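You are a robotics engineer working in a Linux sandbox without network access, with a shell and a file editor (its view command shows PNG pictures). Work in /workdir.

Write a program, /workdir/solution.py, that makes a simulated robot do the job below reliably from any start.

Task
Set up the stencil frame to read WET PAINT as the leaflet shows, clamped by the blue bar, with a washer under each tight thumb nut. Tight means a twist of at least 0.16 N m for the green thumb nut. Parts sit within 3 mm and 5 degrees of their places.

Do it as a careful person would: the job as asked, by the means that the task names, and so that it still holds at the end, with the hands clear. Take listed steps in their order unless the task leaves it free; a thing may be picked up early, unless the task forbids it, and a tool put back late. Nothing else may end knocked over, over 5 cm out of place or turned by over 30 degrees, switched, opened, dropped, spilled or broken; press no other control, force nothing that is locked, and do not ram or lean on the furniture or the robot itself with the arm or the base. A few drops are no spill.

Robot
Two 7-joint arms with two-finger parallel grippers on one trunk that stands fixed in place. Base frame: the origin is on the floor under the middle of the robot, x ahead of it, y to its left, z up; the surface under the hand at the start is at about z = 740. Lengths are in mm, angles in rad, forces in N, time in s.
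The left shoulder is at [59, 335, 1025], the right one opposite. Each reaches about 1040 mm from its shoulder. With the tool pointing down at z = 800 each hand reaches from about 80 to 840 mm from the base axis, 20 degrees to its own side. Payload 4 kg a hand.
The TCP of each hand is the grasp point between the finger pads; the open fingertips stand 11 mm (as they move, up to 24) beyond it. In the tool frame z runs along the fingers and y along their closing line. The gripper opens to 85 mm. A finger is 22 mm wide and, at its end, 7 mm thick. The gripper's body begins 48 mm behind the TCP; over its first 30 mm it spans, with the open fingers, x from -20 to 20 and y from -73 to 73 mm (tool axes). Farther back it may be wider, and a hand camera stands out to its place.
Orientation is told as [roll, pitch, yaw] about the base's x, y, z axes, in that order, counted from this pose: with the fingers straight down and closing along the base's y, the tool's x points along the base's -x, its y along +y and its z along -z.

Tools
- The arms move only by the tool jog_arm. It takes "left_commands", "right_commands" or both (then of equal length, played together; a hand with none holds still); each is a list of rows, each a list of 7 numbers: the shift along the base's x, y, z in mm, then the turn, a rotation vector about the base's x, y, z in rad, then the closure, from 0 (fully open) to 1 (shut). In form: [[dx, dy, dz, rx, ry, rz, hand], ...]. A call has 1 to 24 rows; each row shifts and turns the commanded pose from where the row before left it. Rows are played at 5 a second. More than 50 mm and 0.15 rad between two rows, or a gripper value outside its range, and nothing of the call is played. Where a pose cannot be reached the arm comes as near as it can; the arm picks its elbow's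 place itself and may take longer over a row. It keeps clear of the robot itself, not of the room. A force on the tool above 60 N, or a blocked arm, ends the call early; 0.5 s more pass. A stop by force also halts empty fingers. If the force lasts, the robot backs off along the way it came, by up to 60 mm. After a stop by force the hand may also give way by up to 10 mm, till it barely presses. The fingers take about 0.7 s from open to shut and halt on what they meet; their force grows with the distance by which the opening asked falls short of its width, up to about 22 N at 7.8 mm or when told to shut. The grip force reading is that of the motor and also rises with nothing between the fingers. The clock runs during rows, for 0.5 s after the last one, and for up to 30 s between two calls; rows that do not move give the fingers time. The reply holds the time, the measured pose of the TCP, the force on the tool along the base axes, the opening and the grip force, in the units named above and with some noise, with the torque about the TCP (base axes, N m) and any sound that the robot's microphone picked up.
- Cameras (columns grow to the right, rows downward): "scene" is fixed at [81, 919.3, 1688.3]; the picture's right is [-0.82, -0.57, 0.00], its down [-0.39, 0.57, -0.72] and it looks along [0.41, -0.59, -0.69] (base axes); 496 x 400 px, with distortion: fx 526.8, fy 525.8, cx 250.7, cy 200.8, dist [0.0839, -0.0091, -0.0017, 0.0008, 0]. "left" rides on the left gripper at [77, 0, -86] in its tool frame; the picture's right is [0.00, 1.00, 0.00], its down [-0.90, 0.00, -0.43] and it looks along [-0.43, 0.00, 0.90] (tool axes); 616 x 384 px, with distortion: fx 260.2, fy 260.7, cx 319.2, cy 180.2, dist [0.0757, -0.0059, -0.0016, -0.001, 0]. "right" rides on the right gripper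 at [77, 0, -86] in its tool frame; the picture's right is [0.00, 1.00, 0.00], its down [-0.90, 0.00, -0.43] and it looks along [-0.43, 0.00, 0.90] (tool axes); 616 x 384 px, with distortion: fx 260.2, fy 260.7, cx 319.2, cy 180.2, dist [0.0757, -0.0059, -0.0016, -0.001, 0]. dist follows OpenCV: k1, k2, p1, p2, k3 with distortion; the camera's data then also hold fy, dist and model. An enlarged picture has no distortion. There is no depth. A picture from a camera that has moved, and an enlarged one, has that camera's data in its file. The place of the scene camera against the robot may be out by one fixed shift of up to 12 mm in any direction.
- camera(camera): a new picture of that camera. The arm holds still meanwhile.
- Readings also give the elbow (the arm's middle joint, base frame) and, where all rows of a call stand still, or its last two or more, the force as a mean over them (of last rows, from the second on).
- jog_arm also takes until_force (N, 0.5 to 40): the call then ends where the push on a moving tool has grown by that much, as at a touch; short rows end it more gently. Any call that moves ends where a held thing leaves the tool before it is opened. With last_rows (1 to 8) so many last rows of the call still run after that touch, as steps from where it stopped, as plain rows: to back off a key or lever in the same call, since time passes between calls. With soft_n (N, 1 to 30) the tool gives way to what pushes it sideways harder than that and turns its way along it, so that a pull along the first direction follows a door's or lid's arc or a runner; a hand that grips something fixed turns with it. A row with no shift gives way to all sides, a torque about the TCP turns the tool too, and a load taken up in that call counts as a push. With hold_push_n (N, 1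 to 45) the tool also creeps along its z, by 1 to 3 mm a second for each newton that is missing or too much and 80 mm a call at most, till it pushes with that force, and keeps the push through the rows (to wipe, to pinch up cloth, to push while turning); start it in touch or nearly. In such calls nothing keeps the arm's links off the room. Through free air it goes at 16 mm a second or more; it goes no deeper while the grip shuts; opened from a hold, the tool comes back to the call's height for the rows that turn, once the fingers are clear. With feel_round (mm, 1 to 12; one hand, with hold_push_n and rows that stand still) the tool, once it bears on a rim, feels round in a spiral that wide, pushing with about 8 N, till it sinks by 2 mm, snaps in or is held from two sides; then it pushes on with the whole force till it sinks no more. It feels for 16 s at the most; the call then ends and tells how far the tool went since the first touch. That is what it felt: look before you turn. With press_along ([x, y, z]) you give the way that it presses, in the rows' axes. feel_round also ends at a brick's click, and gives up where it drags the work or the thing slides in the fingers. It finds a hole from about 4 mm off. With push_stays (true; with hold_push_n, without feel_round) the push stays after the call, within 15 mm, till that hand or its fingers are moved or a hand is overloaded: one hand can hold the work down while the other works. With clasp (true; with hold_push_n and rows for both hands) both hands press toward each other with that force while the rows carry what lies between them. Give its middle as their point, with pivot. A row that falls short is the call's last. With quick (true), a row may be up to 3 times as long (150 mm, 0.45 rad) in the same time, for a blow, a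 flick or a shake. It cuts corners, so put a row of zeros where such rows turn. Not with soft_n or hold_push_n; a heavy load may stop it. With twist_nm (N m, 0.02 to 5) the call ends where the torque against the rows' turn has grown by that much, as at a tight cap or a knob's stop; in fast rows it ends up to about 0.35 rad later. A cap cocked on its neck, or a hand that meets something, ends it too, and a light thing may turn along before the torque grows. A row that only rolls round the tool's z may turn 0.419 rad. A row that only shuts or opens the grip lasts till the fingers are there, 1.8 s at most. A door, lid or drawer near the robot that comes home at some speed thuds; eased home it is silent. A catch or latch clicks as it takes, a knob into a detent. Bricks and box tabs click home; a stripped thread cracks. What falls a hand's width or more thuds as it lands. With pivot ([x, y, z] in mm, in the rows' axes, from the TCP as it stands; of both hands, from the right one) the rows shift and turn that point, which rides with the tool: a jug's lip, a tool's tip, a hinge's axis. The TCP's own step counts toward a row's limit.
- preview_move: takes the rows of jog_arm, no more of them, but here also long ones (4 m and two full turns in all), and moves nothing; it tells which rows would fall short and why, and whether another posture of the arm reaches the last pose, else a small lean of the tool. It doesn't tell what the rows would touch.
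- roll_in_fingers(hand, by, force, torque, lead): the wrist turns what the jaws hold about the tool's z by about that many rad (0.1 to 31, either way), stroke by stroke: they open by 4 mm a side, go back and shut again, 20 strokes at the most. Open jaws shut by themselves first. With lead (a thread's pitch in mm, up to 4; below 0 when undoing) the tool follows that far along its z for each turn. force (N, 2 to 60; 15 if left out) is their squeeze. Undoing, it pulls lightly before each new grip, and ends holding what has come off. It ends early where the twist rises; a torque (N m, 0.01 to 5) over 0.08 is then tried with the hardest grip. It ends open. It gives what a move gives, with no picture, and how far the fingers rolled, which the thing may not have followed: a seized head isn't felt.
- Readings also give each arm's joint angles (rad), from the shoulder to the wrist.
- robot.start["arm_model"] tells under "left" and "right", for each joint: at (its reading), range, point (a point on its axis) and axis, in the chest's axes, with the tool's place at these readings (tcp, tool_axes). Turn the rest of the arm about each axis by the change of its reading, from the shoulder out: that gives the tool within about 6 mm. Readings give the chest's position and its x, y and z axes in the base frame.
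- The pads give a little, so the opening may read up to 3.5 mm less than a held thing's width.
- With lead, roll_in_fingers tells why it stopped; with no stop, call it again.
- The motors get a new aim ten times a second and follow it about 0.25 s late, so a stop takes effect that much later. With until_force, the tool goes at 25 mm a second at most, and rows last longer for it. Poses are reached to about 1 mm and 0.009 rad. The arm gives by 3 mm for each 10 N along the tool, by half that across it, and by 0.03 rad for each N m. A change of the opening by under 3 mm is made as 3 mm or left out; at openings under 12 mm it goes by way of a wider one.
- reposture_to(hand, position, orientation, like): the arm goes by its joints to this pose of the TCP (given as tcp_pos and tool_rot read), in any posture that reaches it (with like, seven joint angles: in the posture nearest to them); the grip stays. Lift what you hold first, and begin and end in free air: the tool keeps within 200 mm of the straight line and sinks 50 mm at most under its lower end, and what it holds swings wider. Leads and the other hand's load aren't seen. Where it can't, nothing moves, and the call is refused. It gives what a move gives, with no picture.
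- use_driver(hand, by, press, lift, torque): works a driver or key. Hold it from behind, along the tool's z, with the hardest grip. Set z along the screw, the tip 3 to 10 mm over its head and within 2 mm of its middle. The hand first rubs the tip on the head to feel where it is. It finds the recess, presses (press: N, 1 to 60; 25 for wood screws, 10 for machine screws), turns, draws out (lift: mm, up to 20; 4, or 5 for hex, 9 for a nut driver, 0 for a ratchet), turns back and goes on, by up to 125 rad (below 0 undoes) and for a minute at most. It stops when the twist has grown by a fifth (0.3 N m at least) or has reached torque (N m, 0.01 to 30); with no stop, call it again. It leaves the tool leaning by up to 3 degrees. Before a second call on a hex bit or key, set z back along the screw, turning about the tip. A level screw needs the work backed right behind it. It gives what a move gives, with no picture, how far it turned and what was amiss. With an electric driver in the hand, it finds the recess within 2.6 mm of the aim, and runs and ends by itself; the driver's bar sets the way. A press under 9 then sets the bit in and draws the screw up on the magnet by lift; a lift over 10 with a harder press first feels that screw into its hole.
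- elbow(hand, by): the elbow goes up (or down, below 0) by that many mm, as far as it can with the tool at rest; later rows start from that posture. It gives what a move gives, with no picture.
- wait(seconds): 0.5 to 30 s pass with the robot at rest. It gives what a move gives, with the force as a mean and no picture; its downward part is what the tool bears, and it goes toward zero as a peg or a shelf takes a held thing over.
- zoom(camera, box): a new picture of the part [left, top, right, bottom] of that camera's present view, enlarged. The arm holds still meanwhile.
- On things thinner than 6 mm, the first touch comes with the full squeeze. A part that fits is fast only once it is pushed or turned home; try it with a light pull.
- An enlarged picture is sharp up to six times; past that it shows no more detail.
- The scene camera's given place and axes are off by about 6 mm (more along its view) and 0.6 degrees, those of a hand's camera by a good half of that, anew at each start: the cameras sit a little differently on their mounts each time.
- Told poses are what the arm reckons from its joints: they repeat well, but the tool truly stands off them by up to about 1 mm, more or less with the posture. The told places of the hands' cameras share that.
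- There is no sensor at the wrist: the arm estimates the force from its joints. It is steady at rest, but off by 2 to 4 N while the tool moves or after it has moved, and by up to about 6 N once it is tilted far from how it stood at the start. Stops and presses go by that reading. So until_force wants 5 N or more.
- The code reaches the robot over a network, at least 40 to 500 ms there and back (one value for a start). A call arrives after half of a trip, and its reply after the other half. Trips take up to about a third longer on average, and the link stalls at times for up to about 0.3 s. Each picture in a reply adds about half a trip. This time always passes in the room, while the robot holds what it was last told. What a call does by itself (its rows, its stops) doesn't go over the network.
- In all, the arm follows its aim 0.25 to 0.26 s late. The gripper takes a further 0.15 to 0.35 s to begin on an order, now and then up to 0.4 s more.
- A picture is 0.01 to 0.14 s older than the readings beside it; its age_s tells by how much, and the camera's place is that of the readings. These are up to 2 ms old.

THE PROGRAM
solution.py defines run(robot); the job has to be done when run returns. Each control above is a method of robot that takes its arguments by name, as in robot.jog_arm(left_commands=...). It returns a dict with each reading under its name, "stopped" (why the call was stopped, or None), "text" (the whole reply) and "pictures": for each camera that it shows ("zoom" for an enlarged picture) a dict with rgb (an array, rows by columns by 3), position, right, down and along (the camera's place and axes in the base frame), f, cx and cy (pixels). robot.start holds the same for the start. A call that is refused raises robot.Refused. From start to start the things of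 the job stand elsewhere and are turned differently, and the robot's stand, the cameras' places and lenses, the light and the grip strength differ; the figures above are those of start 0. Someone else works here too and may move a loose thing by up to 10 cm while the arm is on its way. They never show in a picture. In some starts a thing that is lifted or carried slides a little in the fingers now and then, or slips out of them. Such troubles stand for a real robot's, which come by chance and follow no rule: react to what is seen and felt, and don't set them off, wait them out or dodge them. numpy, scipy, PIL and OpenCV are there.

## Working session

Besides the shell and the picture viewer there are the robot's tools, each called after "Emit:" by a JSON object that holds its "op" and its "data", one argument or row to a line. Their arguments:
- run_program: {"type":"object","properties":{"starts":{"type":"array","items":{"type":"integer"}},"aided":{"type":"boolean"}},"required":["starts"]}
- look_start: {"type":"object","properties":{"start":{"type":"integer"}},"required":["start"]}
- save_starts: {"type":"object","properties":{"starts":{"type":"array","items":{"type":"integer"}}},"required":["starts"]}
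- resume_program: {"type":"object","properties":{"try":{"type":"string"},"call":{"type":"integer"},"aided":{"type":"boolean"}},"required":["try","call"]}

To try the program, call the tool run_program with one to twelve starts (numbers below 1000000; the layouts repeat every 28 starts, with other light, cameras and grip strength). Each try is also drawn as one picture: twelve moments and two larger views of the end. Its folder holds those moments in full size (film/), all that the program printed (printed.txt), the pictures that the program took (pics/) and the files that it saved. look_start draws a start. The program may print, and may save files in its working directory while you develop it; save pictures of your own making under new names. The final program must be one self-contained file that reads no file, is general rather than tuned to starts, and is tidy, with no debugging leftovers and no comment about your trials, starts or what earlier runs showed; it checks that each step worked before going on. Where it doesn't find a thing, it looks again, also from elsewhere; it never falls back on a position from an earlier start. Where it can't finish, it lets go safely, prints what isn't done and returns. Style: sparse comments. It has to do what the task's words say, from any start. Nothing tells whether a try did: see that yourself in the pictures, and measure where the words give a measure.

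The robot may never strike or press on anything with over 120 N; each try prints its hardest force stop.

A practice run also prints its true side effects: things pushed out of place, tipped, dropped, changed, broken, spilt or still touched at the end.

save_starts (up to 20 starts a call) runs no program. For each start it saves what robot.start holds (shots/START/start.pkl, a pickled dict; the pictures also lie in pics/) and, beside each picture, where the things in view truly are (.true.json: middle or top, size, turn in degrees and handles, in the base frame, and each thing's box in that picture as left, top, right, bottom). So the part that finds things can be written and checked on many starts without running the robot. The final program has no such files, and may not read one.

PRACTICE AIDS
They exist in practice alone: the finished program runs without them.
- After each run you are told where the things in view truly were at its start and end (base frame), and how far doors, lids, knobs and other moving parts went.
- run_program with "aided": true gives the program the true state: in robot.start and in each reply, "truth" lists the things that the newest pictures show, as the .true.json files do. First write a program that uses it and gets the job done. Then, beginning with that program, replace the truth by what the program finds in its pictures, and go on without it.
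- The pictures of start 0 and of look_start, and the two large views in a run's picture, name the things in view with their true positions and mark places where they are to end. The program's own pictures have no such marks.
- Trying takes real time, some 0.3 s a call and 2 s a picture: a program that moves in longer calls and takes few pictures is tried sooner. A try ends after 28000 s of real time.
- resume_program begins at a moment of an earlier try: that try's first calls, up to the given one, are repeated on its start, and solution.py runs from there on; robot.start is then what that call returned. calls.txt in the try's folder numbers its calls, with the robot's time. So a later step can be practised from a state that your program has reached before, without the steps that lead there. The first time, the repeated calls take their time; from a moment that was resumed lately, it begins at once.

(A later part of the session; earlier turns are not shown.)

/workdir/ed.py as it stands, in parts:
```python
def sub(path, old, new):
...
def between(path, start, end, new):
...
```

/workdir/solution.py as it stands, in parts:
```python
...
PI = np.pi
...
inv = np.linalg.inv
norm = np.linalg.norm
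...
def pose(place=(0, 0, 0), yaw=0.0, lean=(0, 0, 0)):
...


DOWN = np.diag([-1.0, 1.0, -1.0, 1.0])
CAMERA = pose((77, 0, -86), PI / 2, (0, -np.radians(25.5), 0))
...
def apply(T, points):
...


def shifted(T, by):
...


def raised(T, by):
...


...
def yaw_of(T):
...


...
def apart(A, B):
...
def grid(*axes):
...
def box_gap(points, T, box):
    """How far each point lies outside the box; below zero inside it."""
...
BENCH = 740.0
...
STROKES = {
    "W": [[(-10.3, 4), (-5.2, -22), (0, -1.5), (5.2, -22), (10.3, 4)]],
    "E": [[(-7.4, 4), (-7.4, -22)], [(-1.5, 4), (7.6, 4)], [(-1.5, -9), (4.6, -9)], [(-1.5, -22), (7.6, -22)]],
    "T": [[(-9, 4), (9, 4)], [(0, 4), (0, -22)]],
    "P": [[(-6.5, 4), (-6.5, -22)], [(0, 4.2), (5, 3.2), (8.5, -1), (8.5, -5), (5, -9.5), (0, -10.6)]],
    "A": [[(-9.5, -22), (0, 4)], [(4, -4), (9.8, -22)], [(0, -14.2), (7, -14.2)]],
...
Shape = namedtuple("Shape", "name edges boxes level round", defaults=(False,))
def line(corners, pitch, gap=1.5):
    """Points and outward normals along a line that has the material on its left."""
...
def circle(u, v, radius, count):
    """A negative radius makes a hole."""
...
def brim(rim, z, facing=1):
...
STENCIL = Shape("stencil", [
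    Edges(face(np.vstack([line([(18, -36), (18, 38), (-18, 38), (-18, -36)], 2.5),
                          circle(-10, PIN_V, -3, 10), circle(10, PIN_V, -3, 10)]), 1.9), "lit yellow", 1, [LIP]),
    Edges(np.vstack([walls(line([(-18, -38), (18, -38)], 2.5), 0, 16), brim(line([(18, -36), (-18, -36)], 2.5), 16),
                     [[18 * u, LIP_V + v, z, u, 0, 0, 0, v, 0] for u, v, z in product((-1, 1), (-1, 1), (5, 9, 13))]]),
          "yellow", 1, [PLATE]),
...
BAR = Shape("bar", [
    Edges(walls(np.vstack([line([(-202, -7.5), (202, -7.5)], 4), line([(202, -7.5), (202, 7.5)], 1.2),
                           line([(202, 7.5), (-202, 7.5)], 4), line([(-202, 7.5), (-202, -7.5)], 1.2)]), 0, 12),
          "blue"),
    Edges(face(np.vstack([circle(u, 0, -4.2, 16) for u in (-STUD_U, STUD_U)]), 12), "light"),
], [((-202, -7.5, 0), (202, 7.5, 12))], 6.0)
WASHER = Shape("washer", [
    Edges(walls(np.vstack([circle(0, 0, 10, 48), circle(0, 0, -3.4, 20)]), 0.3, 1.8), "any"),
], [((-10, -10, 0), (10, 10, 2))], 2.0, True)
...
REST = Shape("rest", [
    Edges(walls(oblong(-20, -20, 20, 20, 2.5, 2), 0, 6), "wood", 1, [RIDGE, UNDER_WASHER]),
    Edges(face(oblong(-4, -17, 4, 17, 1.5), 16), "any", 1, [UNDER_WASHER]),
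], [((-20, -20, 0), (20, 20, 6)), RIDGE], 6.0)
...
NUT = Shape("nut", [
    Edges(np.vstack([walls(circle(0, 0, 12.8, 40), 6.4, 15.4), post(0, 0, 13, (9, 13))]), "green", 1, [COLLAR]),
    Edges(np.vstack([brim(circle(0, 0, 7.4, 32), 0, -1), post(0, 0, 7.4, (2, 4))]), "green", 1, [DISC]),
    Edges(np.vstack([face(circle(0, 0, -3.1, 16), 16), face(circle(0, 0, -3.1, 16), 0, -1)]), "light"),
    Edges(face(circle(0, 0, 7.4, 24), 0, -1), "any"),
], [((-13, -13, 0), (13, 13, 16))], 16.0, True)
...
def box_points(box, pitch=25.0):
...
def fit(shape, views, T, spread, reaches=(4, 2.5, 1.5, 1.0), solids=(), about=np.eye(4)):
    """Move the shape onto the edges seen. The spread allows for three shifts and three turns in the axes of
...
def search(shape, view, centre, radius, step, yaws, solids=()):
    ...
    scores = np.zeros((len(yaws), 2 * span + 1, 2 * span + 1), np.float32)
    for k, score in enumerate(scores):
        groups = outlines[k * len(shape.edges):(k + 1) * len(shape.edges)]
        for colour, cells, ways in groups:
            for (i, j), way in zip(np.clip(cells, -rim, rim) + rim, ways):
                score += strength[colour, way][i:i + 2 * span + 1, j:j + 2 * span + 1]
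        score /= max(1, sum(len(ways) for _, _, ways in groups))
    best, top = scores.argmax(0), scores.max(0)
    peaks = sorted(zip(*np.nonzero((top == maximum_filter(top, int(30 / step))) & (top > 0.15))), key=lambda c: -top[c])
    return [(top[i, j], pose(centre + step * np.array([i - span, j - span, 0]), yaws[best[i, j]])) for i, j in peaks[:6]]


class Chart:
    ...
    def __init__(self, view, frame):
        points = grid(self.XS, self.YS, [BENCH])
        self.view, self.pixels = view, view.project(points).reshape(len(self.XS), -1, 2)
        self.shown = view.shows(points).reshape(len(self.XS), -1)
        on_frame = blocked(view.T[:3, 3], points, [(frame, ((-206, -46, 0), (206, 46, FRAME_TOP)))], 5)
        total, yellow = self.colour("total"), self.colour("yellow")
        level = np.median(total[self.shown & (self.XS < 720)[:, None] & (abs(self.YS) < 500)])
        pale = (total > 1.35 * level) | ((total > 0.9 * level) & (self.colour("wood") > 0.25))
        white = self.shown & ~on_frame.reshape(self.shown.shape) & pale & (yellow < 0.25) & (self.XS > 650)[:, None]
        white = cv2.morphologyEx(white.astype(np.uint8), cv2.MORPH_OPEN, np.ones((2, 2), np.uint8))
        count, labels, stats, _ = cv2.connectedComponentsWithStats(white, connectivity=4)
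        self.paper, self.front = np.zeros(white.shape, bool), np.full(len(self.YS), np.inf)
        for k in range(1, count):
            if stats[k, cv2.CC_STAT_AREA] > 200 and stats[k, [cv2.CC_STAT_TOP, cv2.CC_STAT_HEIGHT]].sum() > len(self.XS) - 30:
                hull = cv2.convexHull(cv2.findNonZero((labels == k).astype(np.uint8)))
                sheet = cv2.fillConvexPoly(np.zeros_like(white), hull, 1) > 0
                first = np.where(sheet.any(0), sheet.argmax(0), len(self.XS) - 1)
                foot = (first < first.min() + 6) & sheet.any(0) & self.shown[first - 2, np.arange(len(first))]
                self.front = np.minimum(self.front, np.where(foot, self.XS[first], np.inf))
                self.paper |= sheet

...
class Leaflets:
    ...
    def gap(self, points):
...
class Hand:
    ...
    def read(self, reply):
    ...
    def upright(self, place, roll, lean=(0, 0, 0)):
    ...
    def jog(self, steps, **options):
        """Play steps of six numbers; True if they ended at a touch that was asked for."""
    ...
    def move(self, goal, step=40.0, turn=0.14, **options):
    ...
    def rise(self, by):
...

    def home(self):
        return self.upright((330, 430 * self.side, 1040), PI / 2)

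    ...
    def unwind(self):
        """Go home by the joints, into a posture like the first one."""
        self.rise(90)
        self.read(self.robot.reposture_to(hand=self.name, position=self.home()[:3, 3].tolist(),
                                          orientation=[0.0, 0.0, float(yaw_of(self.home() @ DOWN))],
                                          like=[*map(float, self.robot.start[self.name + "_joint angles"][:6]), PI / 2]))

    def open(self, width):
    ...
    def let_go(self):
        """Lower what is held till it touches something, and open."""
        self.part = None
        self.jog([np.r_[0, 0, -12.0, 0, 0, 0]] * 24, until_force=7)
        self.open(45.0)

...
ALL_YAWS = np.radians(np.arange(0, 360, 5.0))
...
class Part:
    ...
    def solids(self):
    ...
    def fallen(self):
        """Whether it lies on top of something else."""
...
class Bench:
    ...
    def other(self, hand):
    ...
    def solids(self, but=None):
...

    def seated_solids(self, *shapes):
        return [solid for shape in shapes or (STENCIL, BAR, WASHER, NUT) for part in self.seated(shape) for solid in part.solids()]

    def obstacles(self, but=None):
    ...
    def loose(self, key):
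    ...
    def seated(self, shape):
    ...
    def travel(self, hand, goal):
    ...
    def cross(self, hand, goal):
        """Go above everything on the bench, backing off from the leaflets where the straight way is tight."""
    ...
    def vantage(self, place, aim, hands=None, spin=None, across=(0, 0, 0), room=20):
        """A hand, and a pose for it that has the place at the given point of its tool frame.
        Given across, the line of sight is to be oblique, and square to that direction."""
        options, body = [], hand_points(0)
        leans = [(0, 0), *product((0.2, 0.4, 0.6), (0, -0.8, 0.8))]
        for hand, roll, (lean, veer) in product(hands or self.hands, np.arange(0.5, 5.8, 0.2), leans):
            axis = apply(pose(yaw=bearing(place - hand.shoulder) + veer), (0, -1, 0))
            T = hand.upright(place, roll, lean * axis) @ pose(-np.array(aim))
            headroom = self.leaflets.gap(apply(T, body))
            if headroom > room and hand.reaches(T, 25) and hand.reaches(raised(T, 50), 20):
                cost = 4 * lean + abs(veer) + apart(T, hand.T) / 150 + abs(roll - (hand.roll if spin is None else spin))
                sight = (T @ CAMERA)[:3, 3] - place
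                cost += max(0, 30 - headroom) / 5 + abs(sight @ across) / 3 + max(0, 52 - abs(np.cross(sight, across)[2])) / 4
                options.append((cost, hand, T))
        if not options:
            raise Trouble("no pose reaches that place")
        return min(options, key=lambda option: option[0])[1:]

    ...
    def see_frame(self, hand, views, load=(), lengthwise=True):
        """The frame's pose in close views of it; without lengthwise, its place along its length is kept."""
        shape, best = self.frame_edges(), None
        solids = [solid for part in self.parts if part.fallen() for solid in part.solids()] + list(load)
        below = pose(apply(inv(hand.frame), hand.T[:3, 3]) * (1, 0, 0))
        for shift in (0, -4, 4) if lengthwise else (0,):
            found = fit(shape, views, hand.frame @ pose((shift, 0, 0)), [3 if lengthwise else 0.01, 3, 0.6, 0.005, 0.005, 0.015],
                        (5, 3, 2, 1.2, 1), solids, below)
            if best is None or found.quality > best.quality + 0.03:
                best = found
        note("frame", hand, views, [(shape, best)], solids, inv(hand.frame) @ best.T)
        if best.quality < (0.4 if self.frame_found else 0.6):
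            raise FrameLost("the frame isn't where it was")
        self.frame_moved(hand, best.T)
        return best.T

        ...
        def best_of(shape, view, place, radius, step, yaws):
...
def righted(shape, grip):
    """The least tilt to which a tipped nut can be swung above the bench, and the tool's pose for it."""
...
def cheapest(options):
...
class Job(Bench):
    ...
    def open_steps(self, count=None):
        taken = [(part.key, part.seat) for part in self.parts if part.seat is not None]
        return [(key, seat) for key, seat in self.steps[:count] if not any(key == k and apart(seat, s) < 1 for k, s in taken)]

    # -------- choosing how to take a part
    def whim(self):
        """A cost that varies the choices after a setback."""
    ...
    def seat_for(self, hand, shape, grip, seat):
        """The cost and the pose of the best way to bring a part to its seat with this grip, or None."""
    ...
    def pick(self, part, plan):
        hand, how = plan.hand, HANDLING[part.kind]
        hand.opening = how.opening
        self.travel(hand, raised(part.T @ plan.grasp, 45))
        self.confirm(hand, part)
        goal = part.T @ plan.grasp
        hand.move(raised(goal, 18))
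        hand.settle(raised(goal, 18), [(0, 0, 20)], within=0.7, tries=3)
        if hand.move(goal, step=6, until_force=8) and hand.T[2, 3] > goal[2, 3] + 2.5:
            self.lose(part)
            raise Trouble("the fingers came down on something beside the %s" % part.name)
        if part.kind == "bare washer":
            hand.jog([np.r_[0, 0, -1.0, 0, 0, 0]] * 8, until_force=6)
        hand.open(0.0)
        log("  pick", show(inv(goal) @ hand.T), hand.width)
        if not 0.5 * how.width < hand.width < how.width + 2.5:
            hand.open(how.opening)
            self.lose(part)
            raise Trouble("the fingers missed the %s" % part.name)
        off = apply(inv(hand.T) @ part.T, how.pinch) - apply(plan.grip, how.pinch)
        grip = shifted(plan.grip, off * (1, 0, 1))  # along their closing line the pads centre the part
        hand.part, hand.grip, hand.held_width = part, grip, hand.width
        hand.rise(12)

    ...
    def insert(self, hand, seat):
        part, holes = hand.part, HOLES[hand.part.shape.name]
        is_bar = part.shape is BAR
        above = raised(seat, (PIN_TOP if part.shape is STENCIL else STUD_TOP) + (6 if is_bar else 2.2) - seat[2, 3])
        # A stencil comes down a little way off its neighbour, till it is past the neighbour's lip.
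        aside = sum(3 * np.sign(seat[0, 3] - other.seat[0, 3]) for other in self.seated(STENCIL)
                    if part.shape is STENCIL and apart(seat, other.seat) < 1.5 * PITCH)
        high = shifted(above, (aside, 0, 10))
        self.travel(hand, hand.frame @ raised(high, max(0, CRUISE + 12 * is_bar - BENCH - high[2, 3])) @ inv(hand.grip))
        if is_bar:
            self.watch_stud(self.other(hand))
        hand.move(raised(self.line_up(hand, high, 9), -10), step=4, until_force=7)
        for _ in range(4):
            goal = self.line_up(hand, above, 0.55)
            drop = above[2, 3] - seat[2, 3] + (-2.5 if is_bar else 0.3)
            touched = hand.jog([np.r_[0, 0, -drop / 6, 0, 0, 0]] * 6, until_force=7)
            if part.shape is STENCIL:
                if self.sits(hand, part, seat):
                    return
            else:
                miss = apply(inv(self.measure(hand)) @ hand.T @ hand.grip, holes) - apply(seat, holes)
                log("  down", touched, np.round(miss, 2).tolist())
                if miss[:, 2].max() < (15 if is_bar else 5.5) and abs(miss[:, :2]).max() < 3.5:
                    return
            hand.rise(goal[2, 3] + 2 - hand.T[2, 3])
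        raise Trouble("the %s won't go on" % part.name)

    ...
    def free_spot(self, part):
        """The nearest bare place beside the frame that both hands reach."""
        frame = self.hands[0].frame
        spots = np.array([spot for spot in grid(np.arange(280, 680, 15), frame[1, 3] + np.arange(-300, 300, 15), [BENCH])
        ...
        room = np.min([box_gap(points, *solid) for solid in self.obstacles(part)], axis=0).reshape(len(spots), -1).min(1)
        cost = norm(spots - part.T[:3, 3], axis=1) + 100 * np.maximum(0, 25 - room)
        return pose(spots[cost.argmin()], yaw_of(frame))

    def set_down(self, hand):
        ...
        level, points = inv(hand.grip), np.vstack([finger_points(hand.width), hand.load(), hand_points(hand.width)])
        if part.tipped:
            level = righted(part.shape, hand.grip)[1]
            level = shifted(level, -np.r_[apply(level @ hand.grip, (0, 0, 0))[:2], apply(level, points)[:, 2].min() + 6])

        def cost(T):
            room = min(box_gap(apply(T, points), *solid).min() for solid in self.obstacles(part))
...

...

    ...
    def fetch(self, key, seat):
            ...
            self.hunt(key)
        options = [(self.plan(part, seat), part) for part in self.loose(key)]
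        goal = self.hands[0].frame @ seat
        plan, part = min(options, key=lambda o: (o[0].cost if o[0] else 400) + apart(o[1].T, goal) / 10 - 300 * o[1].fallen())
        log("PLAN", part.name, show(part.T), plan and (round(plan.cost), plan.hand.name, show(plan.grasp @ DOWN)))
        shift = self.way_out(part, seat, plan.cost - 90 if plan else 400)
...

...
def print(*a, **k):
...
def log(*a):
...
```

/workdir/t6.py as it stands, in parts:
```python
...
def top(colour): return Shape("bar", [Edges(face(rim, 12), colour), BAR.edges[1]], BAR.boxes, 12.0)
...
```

```bash
cd /workdir; cut -c1-190 runs/058_start42/log.txt | grep -v "frame l\|frame r\|miss\|grip" | head -90
```

```text
PLAN N stencil (674.8 395.0 739.3 | 0.14 0.58 -91.13) (-3, 'left', '(0.0 -37.0 28.8 | 0.00 0.00 180.00)')
  #1 examine l stencil q0.94 s0.96 (673.4 394.5 739.7 | -0.23 -0.07 -91.40)
  pick (1.2 -0.5 0.4 | 0.21 -0.23 0.30) 2.0
TROUBLE DROPPED N stencil -74 0 0.3
HELD N stencil width 0.0 of 2.0 at [550.5 245.4 792. ] before [550.1 244.9 791.6] None
TROUBLE Trouble the N stencil has left the fingers
  #2 sift  stencil q0.75 s1.00 (550.5 245.8 762.2 | -0.89 8.31 -71.26)
PLAN N stencil (550.5 245.8 762.2 | -0.89 8.31 -71.26) (-3, 'left', '(0.0 -37.0 28.8 | 0.00 0.00 180.00)')
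  #3 confirm l stencil q0.79 s0.97 (550.4 245.7 762.1 | 1.50 8.42 -71.66)
  pick (0.1 0.2 -0.9 | 0.06 -0.45 0.30) 2.0
TROUBLE DROPPED N stencil -30 20 1.2
HELD N stencil width 0.0 of 2.0 at [571.6 202.8 792.3] before [571.6 202.9 792.3] None
TROUBLE Trouble the N stencil has left the fingers
  #4 sift  stencil q0.65 s1.00 (579.1 201.7 756.3 | 2.46 -8.11 -12.05)
PLAN N stencil (579.1 201.7 756.3 | 2.46 -8.11 -12.05) (19, 'left', '(-1.9 -37.0 29.8 | -0.00 -5.73 180.00)')
  #5 confirm l stencil q0.71 s0.90 (579.2 202.1 755.9 | 0.76 -7.99 -11.61)
  pick (0.4 0.2 -1.0 | 0.08 -0.21 0.12) 2.0
TROUBLE DROPPED N stencil 20 -30 2.5
HELD N stencil width 0.0 of 2.0 at [522.8 150.4 792.5] before [522.8 150.3 792.5] None
TROUBLE Trouble the N stencil has left the fingers
  #6 sift  stencil q0.76 s1.00 (540.0 149.2 760.8 | 1.90 11.26 42.43)
PLAN N stencil (540.0 149.2 760.8 | 1.90 11.26 42.43) (19, 'left', '(-6.0 -37.0 28.8 | 0.00 0.00 180.00)')
  #7 confirm l stencil q0.81 s1.00 (539.5 149.6 761.2 | -0.77 13.71 42.52)
  pick (0.8 0.7 -0.4 | -0.08 -0.05 -0.23) 2.0
HELD N stencil width 0.0 of 2.0 at [539.3 148.9 800.7] before [539.4 149.3 773.3] stopped in row 3 (left hand): the held thing left the tool; the commanded pose is now the measured one
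TROUBLE Trouble the N stencil has left the fingers
  #8 examine l stencil q0.19 s1.00 (519.9 -284.7 739.9 | 0.00 0.01 169.36)
  #9 examine l rest q0.45 s1.00 (520.8 -290.1 740.0 | 0.05 -0.02 171.84)
  #10 sift  stencil q0.75 s1.00 (541.4 146.2 760.6 | 1.54 12.27 38.27)
PLAN N stencil (541.4 146.2 760.6 | 1.54 12.27 38.27) (28, 'right', '(-7.9 -37.0 29.8 | -0.00 -5.73 180.00)')
  #11 confirm r stencil q0.85 s0.99 (542.0 145.2 760.7 | -0.85 13.05 38.30)
  pick (0.2 -0.4 -0.4 | -0.18 0.09 0.17) 2.0
TROUBLE DROPPED N stencil 100 10 0.6
HELD N stencil width 0.0 of 2.0 at [565.7  71.8 791.8] before [564.8  71.3 792.6] None
TROUBLE Trouble the N stencil has left the fingers
  #13 seated r stencil q0.00 s0.00 (-0.0 -0.0 0.0 | -0.00 -0.00 0.00)
CHECK N stencil False
  #14 examine r stencil q0.95 s0.68 (564.6 68.7 754.0 | 0.61 -4.89 -55.92)
RECORD stencil 'N' (102.8 9.8 14.0 | 4.91 0.49 32.65)
PLAN N stencil (564.6 68.7 754.0 | 0.61 -4.89 -55.92) (11, 'right', '(0.0 -37.0 28.8 | 0.00 0.00 180.00)')
  #15 confirm r stencil q0.89 s0.62 (564.4 69.2 755.9 | 2.67 -6.03 -55.29)
  pick (-0.6 -0.1 0.2 | 0.07 -0.08 -0.37) 2.0
  #23 seated r stencil q1.00 s0.36 (0.4 0.4 -0.2 | -0.29 0.07 -0.01)
  sits [[0.38, 0.38, -0.35], [0.38, 0.38, -0.38], [0.36, 0.38, -0.03]]
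  #25 seated r stencil q1.00 s0.46 (0.4 0.8 -0.8 | -1.27 0.05 0.40)
  sits [[0.15, 0.72, -1.52], [0.15, 0.86, -1.54], [0.63, 0.81, -0.02]]
CHECK N stencil True
  #27 seated r stencil q1.00 s0.17 (0.1 -0.2 -0.5 | -0.71 0.06 -0.13)
  sits [[0.15, -0.19, -0.83], [0.15, -0.23, -0.85], [-0.0, -0.2, -0.0]]
CHECK A stencil True
  #29 seated l stencil q1.00 s0.17 (0.1 1.2 -0.9 | -1.36 -0.01 -0.19)
  sits [[0.24, 1.23, -1.62], [0.24, 1.16, -1.62], [0.02, 1.21, -0.0]]
CHECK T stencil True
  #31 seated l stencil q1.00 s0.17 (-0.2 1.1 -0.8 | -1.19 0.01 0.29)
  sits [[-0.37, 1.04, -1.41], [-0.37, 1.14, -1.41], [-0.03, 1.11, -0.0]]
CHECK E stencil True
  #33 seated l stencil q1.00 s0.17 (-0.0 0.8 -0.7 | -1.11 -0.02 0.04)
  sits [[-0.05, 0.74, -1.32], [-0.05, 0.75, -1.31], [-0.0, 0.76, -0.0]]
CHECK I stencil True
  #35 seated l stencil q1.00 s0.17 (0.1 0.2 -0.9 | -1.37 -0.02 -0.19)
  sits [[0.23, 0.26, -1.63], [0.23, 0.2, -1.62], [0.0, 0.25, -0.0]]
CHECK blank stencil True
  #37 seated l stencil q1.00 s0.16 (0.3 -0.0 -0.6 | -0.97 -0.00 -0.47)
  sits [[0.55, 0.08, -1.15], [0.55, -0.09, -1.15], [0.0, 0.01, -0.0]]
CHECK P stencil True
PLAN T stencil (672.6 -155.8 739.6 | 0.29 -0.02 5.20) (2, 'right', '(0.0 -37.0 28.8 | 0.00 0.00 180.00)')
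  #38 examine r stencil q0.96 s0.95 (672.2 -157.3 739.2 | -0.11 -0.23 5.04)
  pick (0.9 0.5 -1.1 | 0.13 0.18 0.26) 2.0
  #46 seated r stencil q1.00 s0.35 (-0.1 1.0 -0.3 | -0.43 0.08 0.29)
  sits [[-0.22, 0.94, -0.53], [-0.22, 1.04, -0.56], [0.13, 0.99, -0.03]]
  #48 seated r stencil q1.00 s0.46 (-0.5 1.3 -0.9 | -1.39 0.03 0.45)
  sits [[-0.7, 1.23, -1.62], [-0.71, 1.39, -1.64], [-0.17, 1.33, 0.02]]
CHECK T stencil True
PLAN bar (445.2 265.9 739.4 | 0.07 -0.00 89.79) (-6, 'left', '(0.0 0.0 28.8 | 0.00 0.00 0.00)')
  #49 confirm l bar q0.89 s0.47 (445.1 265.9 739.7 | -0.14 -0.00 89.77)
  pick (0.1 -0.1 0.1 | -0.00 -0.14 -0.12) 15.0
  down False [[0.19, -0.21, 3.92], [0.18, -0.32, 2.55]]
  #69 seated l bar q0.95 s0.31 (-0.0 -0.5 -0.9 | -0.19 -0.09 -0.07)
  sits [[-0.04, -0.28, -1.19]]
  #71 seated r bar q0.95 s0.33 (0.0 0.3 -0.9 | 0.19 0.13 -0.03)
  sits [[0.01, 0.19, -1.35]]
CHECK bar True
```

```bash
cd /workdir && python - <<'EOF'
from ed import *
sub("f", "            touched = hand.jog([np.r_[0, 0, -drop / 6", "            hand.jog([np.r_[0, 0, -drop / 6")
sub("f", 'log("  down", touched, np.round', 'log("  down", np.round')
EOF
cat > fin.py <<'EOF'
import glob, re, py_compile
src = "".join(open(f).read() for f in sorted(glob.glob("src/[a-f]_*.py")))
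src = "".join(l for l in src.splitlines(True) if not re.match(r"\s*(note|log|log_jog|log_read|log_trouble|dump)\(", l))
open("solution.py", "w").write(src.rstrip() + "\n")
py_compile.compile("solution.py", doraise=True)
EOF
python fin.py; wc -l solution.py; awk 'length > 120 {print FILENAME": "FNR": "length": "$0}' solution.py; python -m pyflakes solution.py 2>&1 | head; grep -n "show(\|print\|debug" solution.py
```

```text
1661 solution.py
solution.py: 202: 126:     cuts = np.vstack([np.zeros((0, 4))] + [line(way, 2.5, 2) for stroke in STROKES[letter] for way in (stroke, stroke[::-1])])
solution.py: 236: 126:     return Shape(name, [edges._replace(lie=lie) for edges in NUT.edges], [((-13, -13, 0), (13, 13, top))], middle, tilt == PI)
solution.py: 253: 126:     return [((-x, min(side * inner, side * (inner + y)), tip - back), (x, max(side * inner, side * (inner + y)), tip - front))
solution.py: 342: 129:                 layer = np.clip({"yellow": (r + g - 2 * b) / 0.7, "wood": (r - 1.5 * g + 0.5 * b) / 0.08, "blue": (b - r) / 0.22,
solution.py: 473: 121:     return [(top[i, j], pose(centre + step * np.array([i - span, j - span, 0]), yaws[best[i, j]])) for i, j in peaks[:6]]
solution.py: 493: 126:             if stats[k, cv2.CC_STAT_AREA] > 200 and stats[k, [cv2.CC_STAT_TOP, cv2.CC_STAT_HEIGHT]].sum() > len(self.XS) - 30:
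solution.py: 547: 127:             cv2.polylines(drawn, [np.round((np.array(stroke) + (15, 27)) * 2).astype(np.int32)[:, ::-1].copy()], False, 255, 7)
solution.py: 693: 121:                                           like=[*map(float, self.robot.start[self.name + "_joint angles"][:6]), PI / 2]))
solution.py: 768: 121:         in_frame = box_gap(apply(found.T, box_points(shape.boxes[0])), frame, ((-203, -43, -20), (203, 43, 6))).min() < 0
solution.py: 795: 131:         return [solid for shape in shapes or (STENCIL, BAR, WASHER, NUT) for part in self.seated(shape) for solid in part.solids()]
solution.py: 864: 126:                 cost += max(0, 30 - headroom) / 5 + abs(sight @ across) / 3 + max(0, 52 - abs(np.cross(sight, across)[2])) / 4
solution.py: 891: 129:             found = fit(shape, views, hand.frame @ pose((shift, 0, 0)), [3 if lengthwise else 0.01, 3, 0.6, 0.005, 0.005, 0.015],
solution.py: 904: 123:         places = [(440, 100 * hand.side), (560, 100 * hand.side), (440, 330 * hand.side), (440, -80 * hand.side), (330, 0)]
solution.py: 917: 124:                 found = fit(shape, [view], T, [8, 8, 0.5 if hand.calibrated else 6, 0.005, 0.005, 0.03], (10, 7, 4, 2.5, 2))
solution.py: 955: 122:             starts = best_of(REST, view, place, 5, 0.8, yaw + grid([0, PI / 2], ALL_YAWS[:5] / 2 - 0.09).sum(1)) or starts
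solution.py: 1030: 129:         for (x, lean), y in ((far, 380), (near, 380), (near, 100), (far, 100)) if hand.side > 0 else ((far, -230), (near, -230)):
solution.py: 1121: 121:         grasp, square = pinch @ pose((0, side, 0), lean=(cant, swing, 0)) @ back, pinch @ pose(lean=(0, swing, 0)) @ back
solution.py: 1161: 126:         return [(key, seat) for key, seat in self.steps[:count] if not any(key == k and apart(seat, s) < 1 for k, s in taken)]
solution.py: 1202: 139:                 onward = (50 * righted(part.shape, inv(square))[0],) if part.tipped else self.seat_for(hand, part.shape, inv(square), seat)
solution.py: 1228: 124:         if now is None or now.key not in (part.key, "?") or now.kind != part.kind or abs(yaw_of(inv(now.T) @ part.T)) > 0.3:
solution.py: 1259: 121:         """The slide over the bench that best brings the part to where it can be gripped, if it costs under the limit."""
solution.py: 1270: 126:             options.append((length / 2 + 15 * max(0, 8 - room) + 10 * max(0, -self.leaflets.gap(swept)) + self.whim(), shift))
solution.py: 1292: 126:         if not hand.move(raised(T, 7), step=15, until_force=8) and hand.jog([np.r_[0, 0, -1.0, 0, 0, 0]] * 14, until_force=6):
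solution.py: 1305: 125:         for x, z, swing in ((0, 0, 0), (-4, 0, 0), (4, 0, 0), (0, 5, 0), (0, 0, -0.25), (0, 0, 0.25), (-9, 0, 0), (9, 0, 0)):
solution.py: 1306: 127:             start = hand.T @ hand.grip @ pads @ pose((x, 0, z), lean=(0, swing * (0.15 if shape is BAR else 1), 0)) @ inv(pads)
solution.py: 1307: 130:             found = fit(shape, views, start, [4, 0.03 if shape is STENCIL else 0.5, 1.5, 0.002, 0.1, 0.01], reaches, solids, pads)
solution.py: 1354: 125:                 options.append((option[0] + apart(hand.T, T) / 40 + norm(T[:3, 3] - hand.shoulder) / 20, hand, T, option[1]))
solution.py: 1474: 121:         spots = np.array([spot for spot in grid(np.arange(280, 680, 15), frame[1, 3] + np.arange(-300, 300, 15), [BENCH])
solution.py: 1476: 125:         outline = box_points(((-202, -8, 0), (202, 8, 0)), 20) if part.shape is BAR else brim(circle(0, 0, 42, 16), 0)[:, :3]
solution.py: 1478: 121:         room = np.min([box_gap(points, *solid) for solid in self.obstacles(part)], axis=0).reshape(len(spots), -1).min(1)
solution.py: 1489: 121:             level = shifted(level, -np.r_[apply(level @ hand.grip, (0, 0, 0))[:2], apply(level, points)[:, 2].min() + 6])
solution.py: 1586: 126:         plan, part = min(options, key=lambda o: (o[0].cost if o[0] else 400) + apart(o[1].T, goal) / 10 - 300 * o[1].fallen())
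solution.py: 1595: 124:             self.doubted = [other for other in self.seated(STENCIL) if other in self.doubted or apart(other.T, part.T) < 70]
solution.py: 1604: 133:             option = hand and hand.part.key == key and not hand.part.tipped and self.seat_for(hand, hand.part.shape, hand.grip, seat)
python3.13: No module named pyflakes
1656:            print("Stopped: %s. Not done: %s." % (trouble, ", ".join(left)))
```

```bash
cd /workdir && cp -r src src_bak8 && cat > e5.py <<'EOF'
from ed import *
sub("b", '''    cuts = np.vstack([np.zeros((0, 4))] + [line(way, 2.5, 2) for stroke in STROKES[letter] for way in (stroke, stroke[::-1])])
''', '''    sides = [line(way, 2.5, 2) for stroke in STROKES[letter] for way in (stroke, stroke[::-1])]
    cuts = np.vstack([np.zeros((0, 4)), *sides])
''')
sub("b", '''    return Shape(name, [edges._replace(lie=lie) for edges in NUT.edges], [((-13, -13, 0), (13, 13, top))], middle, tilt == PI)
''', '''    edges = [each._replace(lie=lie) for each in NUT.edges]
    return Shape(name, edges, [((-13, -13, 0), (13, 13, top))], middle, tilt == PI)
''')
sub("b", '''    return [((-x, min(side * inner, side * (inner + y)), tip - back), (x, max(side * inner, side * (inner + y)), tip - front))
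            for side in (-1, 1) for x, y, back, front in sizes]
''', '''    return [((-x, min(side * inner, side * (inner + y)), tip - back),
             (x, max(side * inner, side * (inner + y)), tip - front))
            for side in (-1, 1) for x, y, back, front in sizes]
''')
sub("c", '''                layer = np.clip({"yellow": (r + g - 2 * b) / 0.7, "wood": (r - 1.5 * g + 0.5 * b) / 0.08, "blue": (b - r) / 0.22,
                                 "green": (g - np.maximum(r, b)) / 0.13}[colour], 0, 1)
''', '''                layer = np.clip({"yellow": (r + g - 2 * b) / 0.7, "wood": (r - 1.5 * g + 0.5 * b) / 0.08,
                                 "blue": (b - r) / 0.22, "green": (g - np.maximum(r, b)) / 0.13}[colour], 0, 1)
''')
sub("c", '''    peaks = sorted(zip(*np.nonzero((top == maximum_filter(top, int(30 / step))) & (top > 0.15))), key=lambda c: -top[c])
    return [(top[i, j], pose(centre + step * np.array([i - span, j - span, 0]), yaws[best[i, j]])) for i, j in peaks[:6]]
''', '''    peaks = zip(*np.nonzero((top == maximum_filter(top, int(30 / step))) & (top > 0.15)))
    return [(top[i, j], pose(centre + step * np.array([i - span, j - span, 0]), yaws[best[i, j]]))
            for i, j in sorted(peaks, key=lambda cell: -top[cell])[:6]]
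''')
sub("c", '''        for k in range(1, count):
            if stats[k, cv2.CC_STAT_AREA] > 200 and stats[k, [cv2.CC_STAT_TOP, cv2.CC_STAT_HEIGHT]].sum() > len(self.XS) - 30:
''', '''        for k in range(1, count):
            _, start, _, depth, area = stats[k]
            if area > 200 and start + depth > len(self.XS) - 30:
''')
sub("c", '''            cv2.polylines(drawn, [np.round((np.array(stroke) + (15, 27)) * 2).astype(np.int32)[:, ::-1].copy()], False, 255, 7)
''', '''            corners = np.round((np.array(stroke) + (15, 27)) * 2).astype(np.int32)
            cv2.polylines(drawn, [corners[:, ::-1].copy()], False, 255, 7)
''')
sub("d", '''        self.rise(90)
        self.read(self.robot.reposture_to(hand=self.name, position=self.home()[:3, 3].tolist(),
                                          orientation=[0.0, 0.0, float(yaw_of(self.home() @ DOWN))],
                                          like=[*map(float, self.robot.start[self.name + "_joint angles"][:6]), PI / 2]))
''', '''        self.rise(90)
        like = [*map(float, self.robot.start[self.name + "_joint angles"][:6]), PI / 2]
        self.read(self.robot.reposture_to(hand=self.name, position=self.home()[:3, 3].tolist(),
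                                          orientation=[0.0, 0.0, float(yaw_of(self.home() @ DOWN))], like=like))
''')
sub("e", '''        in_frame = box_gap(apply(found.T, box_points(shape.boxes[0])), frame, ((-203, -43, -20), (203, 43, 6))).min() < 0
''', '''        body = apply(found.T, box_points(shape.boxes[0]))
        in_frame = box_gap(body, frame, ((-203, -43, -20), (203, 43, 6))).min() < 0
''')
sub("e", '''    def seated_solids(self, *shapes):
        return [solid for shape in shapes or (STENCIL, BAR, WASHER, NUT) for part in self.seated(shape) for solid in part.solids()]
''', '''    def seated_solids(self, shape):
        return [solid for part in self.seated(shape) for solid in part.solids()]
''')
sub("e", '''                cost = 4 * lean + abs(veer) + apart(T, hand.T) / 150 + abs(roll - (hand.roll if spin is None else spin))
                sight = (T @ CAMERA)[:3, 3] - place
                cost += max(0, 30 - headroom) / 5 + abs(sight @ across) / 3 + max(0, 52 - abs(np.cross(sight, across)[2])) / 4
''', '''                sight = (T @ CAMERA)[:3, 3] - place
                cost = 4 * lean + abs(veer) + max(0, 30 - headroom) / 5
                cost += apart(T, hand.T) / 150 + abs(roll - (hand.roll if spin is None else spin))
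                cost += abs(sight @ across) / 3 + max(0, 52 - abs(np.cross(sight, across)[2])) / 4
''')
sub("e", '''        for shift in (0, -4, 4) if lengthwise else (0,):
            found = fit(shape, views, hand.frame @ pose((shift, 0, 0)), [3 if lengthwise else 0.01, 3, 0.6, 0.005, 0.005, 0.015],
                        (5, 3, 2, 1.2, 1), solids, below)
''', '''        spread = [3 if lengthwise else 0.01, 3, 0.6, 0.005, 0.005, 0.015]
        for shift in (0, -4, 4) if lengthwise else (0,):
            found = fit(shape, views, hand.frame @ pose((shift, 0, 0)), spread, (5, 3, 2, 1.2, 1), solids, below)
''')
sub("e", '''        places = [(440, 100 * hand.side), (560, 100 * hand.side), (440, 330 * hand.side), (440, -80 * hand.side), (330, 0)]
''', '''        places = [(x, y * hand.side) for x, y in ((440, 100), (560, 100), (440, 330), (440, -80), (330, 0))]
        spread = [8, 8, 0.5 if hand.calibrated else 6, 0.005, 0.005, 0.03]
''')
sub("e", '''fit(shape, [view], T, [8, 8, 0.5 if hand.calibrated else 6, 0.005, 0.005, 0.03], (10, 7, 4, 2.5, 2))''', '''fit(shape, [view], T, spread, (10, 7, 4, 2.5, 2))''')
sub("e", '''            starts = best_of(REST, view, place, 5, 0.8, yaw + grid([0, PI / 2], ALL_YAWS[:5] / 2 - 0.09).sum(1)) or starts
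''', '''            yaws = yaw + grid([0, PI / 2], ALL_YAWS[:5] / 2 - 0.09).sum(1)
            starts = best_of(REST, view, place, 5, 0.8, yaws) or starts
''')
sub("e", '''        for (x, lean), y in ((far, 380), (near, 380), (near, 100), (far, 100)) if hand.side > 0 else ((far, -230), (near, -230)):
            self.travel(hand, hand.upright((x - abs(aside) / 2, y + aside, 1030), 0.4 + abs(aside) / 200, (0, lean, 0)))
''', '''        stops = {"left": ((far, 380), (near, 380), (near, 100), (far, 100)), "right": ((far, -230), (near, -230))}
        for (x, lean), y in stops[hand.name]:
            self.travel(hand, hand.upright((x - abs(aside) / 2, y + aside, 1030), 0.4 + abs(aside) / 200, (0, lean, 0)))
''')
sub("f", '''        grasp, square = pinch @ pose((0, side, 0), lean=(cant, swing, 0)) @ back, pinch @ pose(lean=(0, swing, 0)) @ back
''', '''        grasp = pinch @ pose((0, side, 0), lean=(cant, swing, 0)) @ back
        square = pinch @ pose(lean=(0, swing, 0)) @ back
''')
sub("f", '''        taken = [(part.key, part.seat) for part in self.parts if part.seat is not None]
        return [(key, seat) for key, seat in self.steps[:count] if not any(key == k and apart(seat, s) < 1 for k, s in taken)]
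''', '''        placed = [part for part in self.parts if part.seat is not None]
        return [(key, seat) for key, seat in self.steps[:count]
                if not any(part.key == key and apart(seat, part.seat) < 1 for part in placed)]
''')
sub("f", '''                onward = (50 * righted(part.shape, inv(square))[0],) if part.tipped else self.seat_for(hand, part.shape, inv(square), seat)
''', '''                if part.tipped:
                    onward = (50 * righted(part.shape, inv(square))[0], None)
                else:
                    onward = self.seat_for(hand, part.shape, inv(square), seat)
''')
sub("f", '''        if now is None or now.key not in (part.key, "?") or now.kind != part.kind or abs(yaw_of(inv(now.T) @ part.T)) > 0.3:
''', '''        same = now and now.key in (part.key, "?") and now.kind == part.kind
        if not same or abs(yaw_of(inv(now.T) @ part.T)) > 0.3:
''')
sub("f", '''        """The slide over the bench that best brings the part to where it can be gripped, if it costs under the limit."""
''', '''        """The slide that best brings the part to where it can be gripped, if it costs under the limit."""
''')
sub("f", '''            options.append((length / 2 + 15 * max(0, 8 - room) + 10 * max(0, -self.leaflets.gap(swept)) + self.whim(), shift))
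''', '''            cost = length / 2 + 15 * max(0, 8 - room) + 10 * max(0, -self.leaflets.gap(swept))
            options.append((cost + self.whim(), shift))
''')
sub("f", '''        if not hand.move(raised(T, 7), step=15, until_force=8) and hand.jog([np.r_[0, 0, -1.0, 0, 0, 0]] * 14, until_force=6):
''', '''        if not hand.move(raised(T, 7), step=15, until_force=8) and hand.sink(14, 14, 6):
''')
sub("f", '''            hand.jog([np.r_[0, 0, -1.0, 0, 0, 0]] * 8, until_force=6)
''', '''            hand.sink(8, 8, 6)
''')
sub("f", '''            hand.jog([np.r_[0, 0, -drop / 6, 0, 0, 0]] * 6, until_force=7)
''', '''            hand.sink(drop, 6, 7)
''')
sub("d", '''        self.jog([np.r_[0, 0, -12.0, 0, 0, 0]] * 24, until_force=7)
''', '''        self.sink(288, 24, 7)
''')
sub("d", '''    def home(self):
''', '''    def sink(self, by, rows, force):
        """True if the way down ends at a touch."""
        return self.jog([np.r_[0, 0, -by / rows, 0, 0, 0]] * rows, until_force=force)

    def home(self):
''')
sub("f", '''        for x, z, swing in ((0, 0, 0), (-4, 0, 0), (4, 0, 0), (0, 5, 0), (0, 0, -0.25), (0, 0, 0.25), (-9, 0, 0), (9, 0, 0)):
            start = hand.T @ hand.grip @ pads @ pose((x, 0, z), lean=(0, swing * (0.15 if shape is BAR else 1), 0)) @ inv(pads)
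            found = fit(shape, views, start, [4, 0.03 if shape is STENCIL else 0.5, 1.5, 0.002, 0.1, 0.01], reaches, solids, pads)
''', '''        spread = [4, 0.03 if shape is STENCIL else 0.5, 1.5, 0.002, 0.1, 0.01]
        tip = 0.0375 if shape is BAR else 0.25
        slips = ((0, 0, 0), (-4, 0, 0), (4, 0, 0), (0, 5, 0), (0, 0, -tip), (0, 0, tip), (-9, 0, 0), (9, 0, 0))
        for x, z, swing in slips:
            start = hand.T @ hand.grip @ pads @ pose((x, 0, z), lean=(0, swing, 0)) @ inv(pads)
            found = fit(shape, views, start, spread, reaches, solids, pads)
''')
sub("f", '''                options.append((option[0] + apart(hand.T, T) / 40 + norm(T[:3, 3] - hand.shoulder) / 20, hand, T, option[1]))
''', '''                cost = option[0] + apart(hand.T, T) / 40 + norm(T[:3, 3] - hand.shoulder) / 20
                options.append((cost, hand, T, option[1]))
''')
between("f", '''        spots = np.array([spot for spot in grid(np.arange(280''', '''        cost = norm(spots - part.T''', '''        spots = grid(np.arange(280, 680, 15), frame[1, 3] + np.arange(-300, 300, 15), [BENCH])
        for hand in self.hands:
            spots = spots[norm(spots + (0, 0, 330) - hand.shoulder, axis=1) < hand.span - 60]
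        outline = brim(circle(0, 0, 42, 16), 0)[:, :3]
        if part.shape is BAR:
            outline = box_points(((-202, -8, 0), (202, 8, 0)), 20)
        points = spots[:, None] + outline @ frame[:3, :3].T
        room = np.min([box_gap(points, *solid) for solid in self.obstacles(part)], axis=(0, 2))
''')
sub("f", '''            level = shifted(level, -np.r_[apply(level @ hand.grip, (0, 0, 0))[:2], apply(level, points)[:, 2].min() + 6])
''', '''            level = shifted(level, -np.r_[(level @ hand.grip)[:2, 3], apply(level, points)[:, 2].min() + 6])
''')
sub("f", '''        options = [(self.plan(part, seat), part) for part in self.loose(key)]
        goal = self.hands[0].frame @ seat
        plan, part = min(options, key=lambda o: (o[0].cost if o[0] else 400) + apart(o[1].T, goal) / 10 - 300 * o[1].fallen())
''', '''        goal, options = self.hands[0].frame @ seat, []
        for part in self.loose(key):
            plan = self.plan(part, seat)
            options.append(((plan.cost if plan else 400) + apart(part.T, goal) / 10 - 300 * part.fallen(), plan, part))
        _, plan, part = cheapest(options)
''')
sub("f", '''            self.doubted = [other for other in self.seated(STENCIL) if other in self.doubted or apart(other.T, part.T) < 70]
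''', '''            self.doubted = [other for other in self.seated(STENCIL)
                            if other in self.doubted or apart(other.T, part.T) < 70]
''')
sub("f", '''            option = hand and hand.part.key == key and not hand.part.tipped and self.seat_for(hand, hand.part.shape, hand.grip, seat)
''', '''            ready = hand and hand.part.key == key and not hand.part.tipped
            option = ready and self.seat_for(hand, hand.part.shape, hand.grip, seat)
''')
EOF
python e5.py && python fin.py; wc -l solution.py; awk 'length > 120 {print FILENAME": "FNR": "length": "$0}' solution.py; grep -n "seated_solids" solution.py
cat > unused.py <<'EOF'
import ast, re, collections
src = open("solution.py").read(); tree = ast.parse(src)
names = collections.Counter(re.findall(r"[A-Za-z_]\w*", src))
print("once:", [n for n, c in names.items() if c == 1 and any(isinstance(x, (ast.FunctionDef, ast.ClassDef)) and x.name == n or isinstance(x, ast.Name) and x.id == n and isinstance(x.ctx, ast.Store) or isinstance(x, ast.alias) and x.name == n or isinstance(x, ast.Attribute) and x.attr == n and isinstance(x.ctx, ast.Store) for x in ast.walk(tree))])
for f in ast.walk(tree):
    if isinstance(f, ast.FunctionDef):
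        st = {x.id for x in ast.walk(f) if isinstance(x, ast.Name) and isinstance(x.ctx, ast.Store)} | {a.arg for a in f.args.args}
        ld = {x.id for x in ast.walk(f) if isinstance(x, ast.Name) and isinstance(x.ctx, ast.Load)}
        if st - ld - {"_", "self"}: print(f.name, st - ld - {"_", "self"})
import builtins, importlib.util
spec = importlib.util.spec_from_file_location("s", "solution.py"); m = importlib.util.module_from_spec(spec); spec.loader.exec_module(m)
for f in tree.body:
    if isinstance(f, (ast.FunctionDef, ast.ClassDef)):
        st = {x.id for x in ast.walk(f) if isinstance(x, ast.Name) and isinstance(x.ctx, ast.Store)} | {x.arg for x in ast.walk(f) if isinstance(x, ast.arg)} | {x.name for x in ast.walk(f) if isinstance(x, (ast.FunctionDef, ast.ExceptHandler))}
        ld = {x.id for x in ast.walk(f) if isinstance(x, ast.Name) and isinstance(x.ctx, ast.Load)}
        u = ld - st - set(vars(m)) - set(vars(builtins))
        if u: print("undefined", f.name, u)
EOF
python unused.py
```

```text
1694 solution.py
805:    def seated_solids(self, shape):
1025:                    part = self.examine(hand, shape, place, 30, self.seated_solids(shape))
1234:        view, solids = hand.look(), self.seated_solids(part.shape)
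1355:        self.see_grip(hand, views, self.seated_solids(STENCIL) if part.shape is STENCIL else [])
once: ['numpy']
search {'score'}
```

```bash
cd /workdir && cp solution.py sol_059.py
```

```text
(no output)
```

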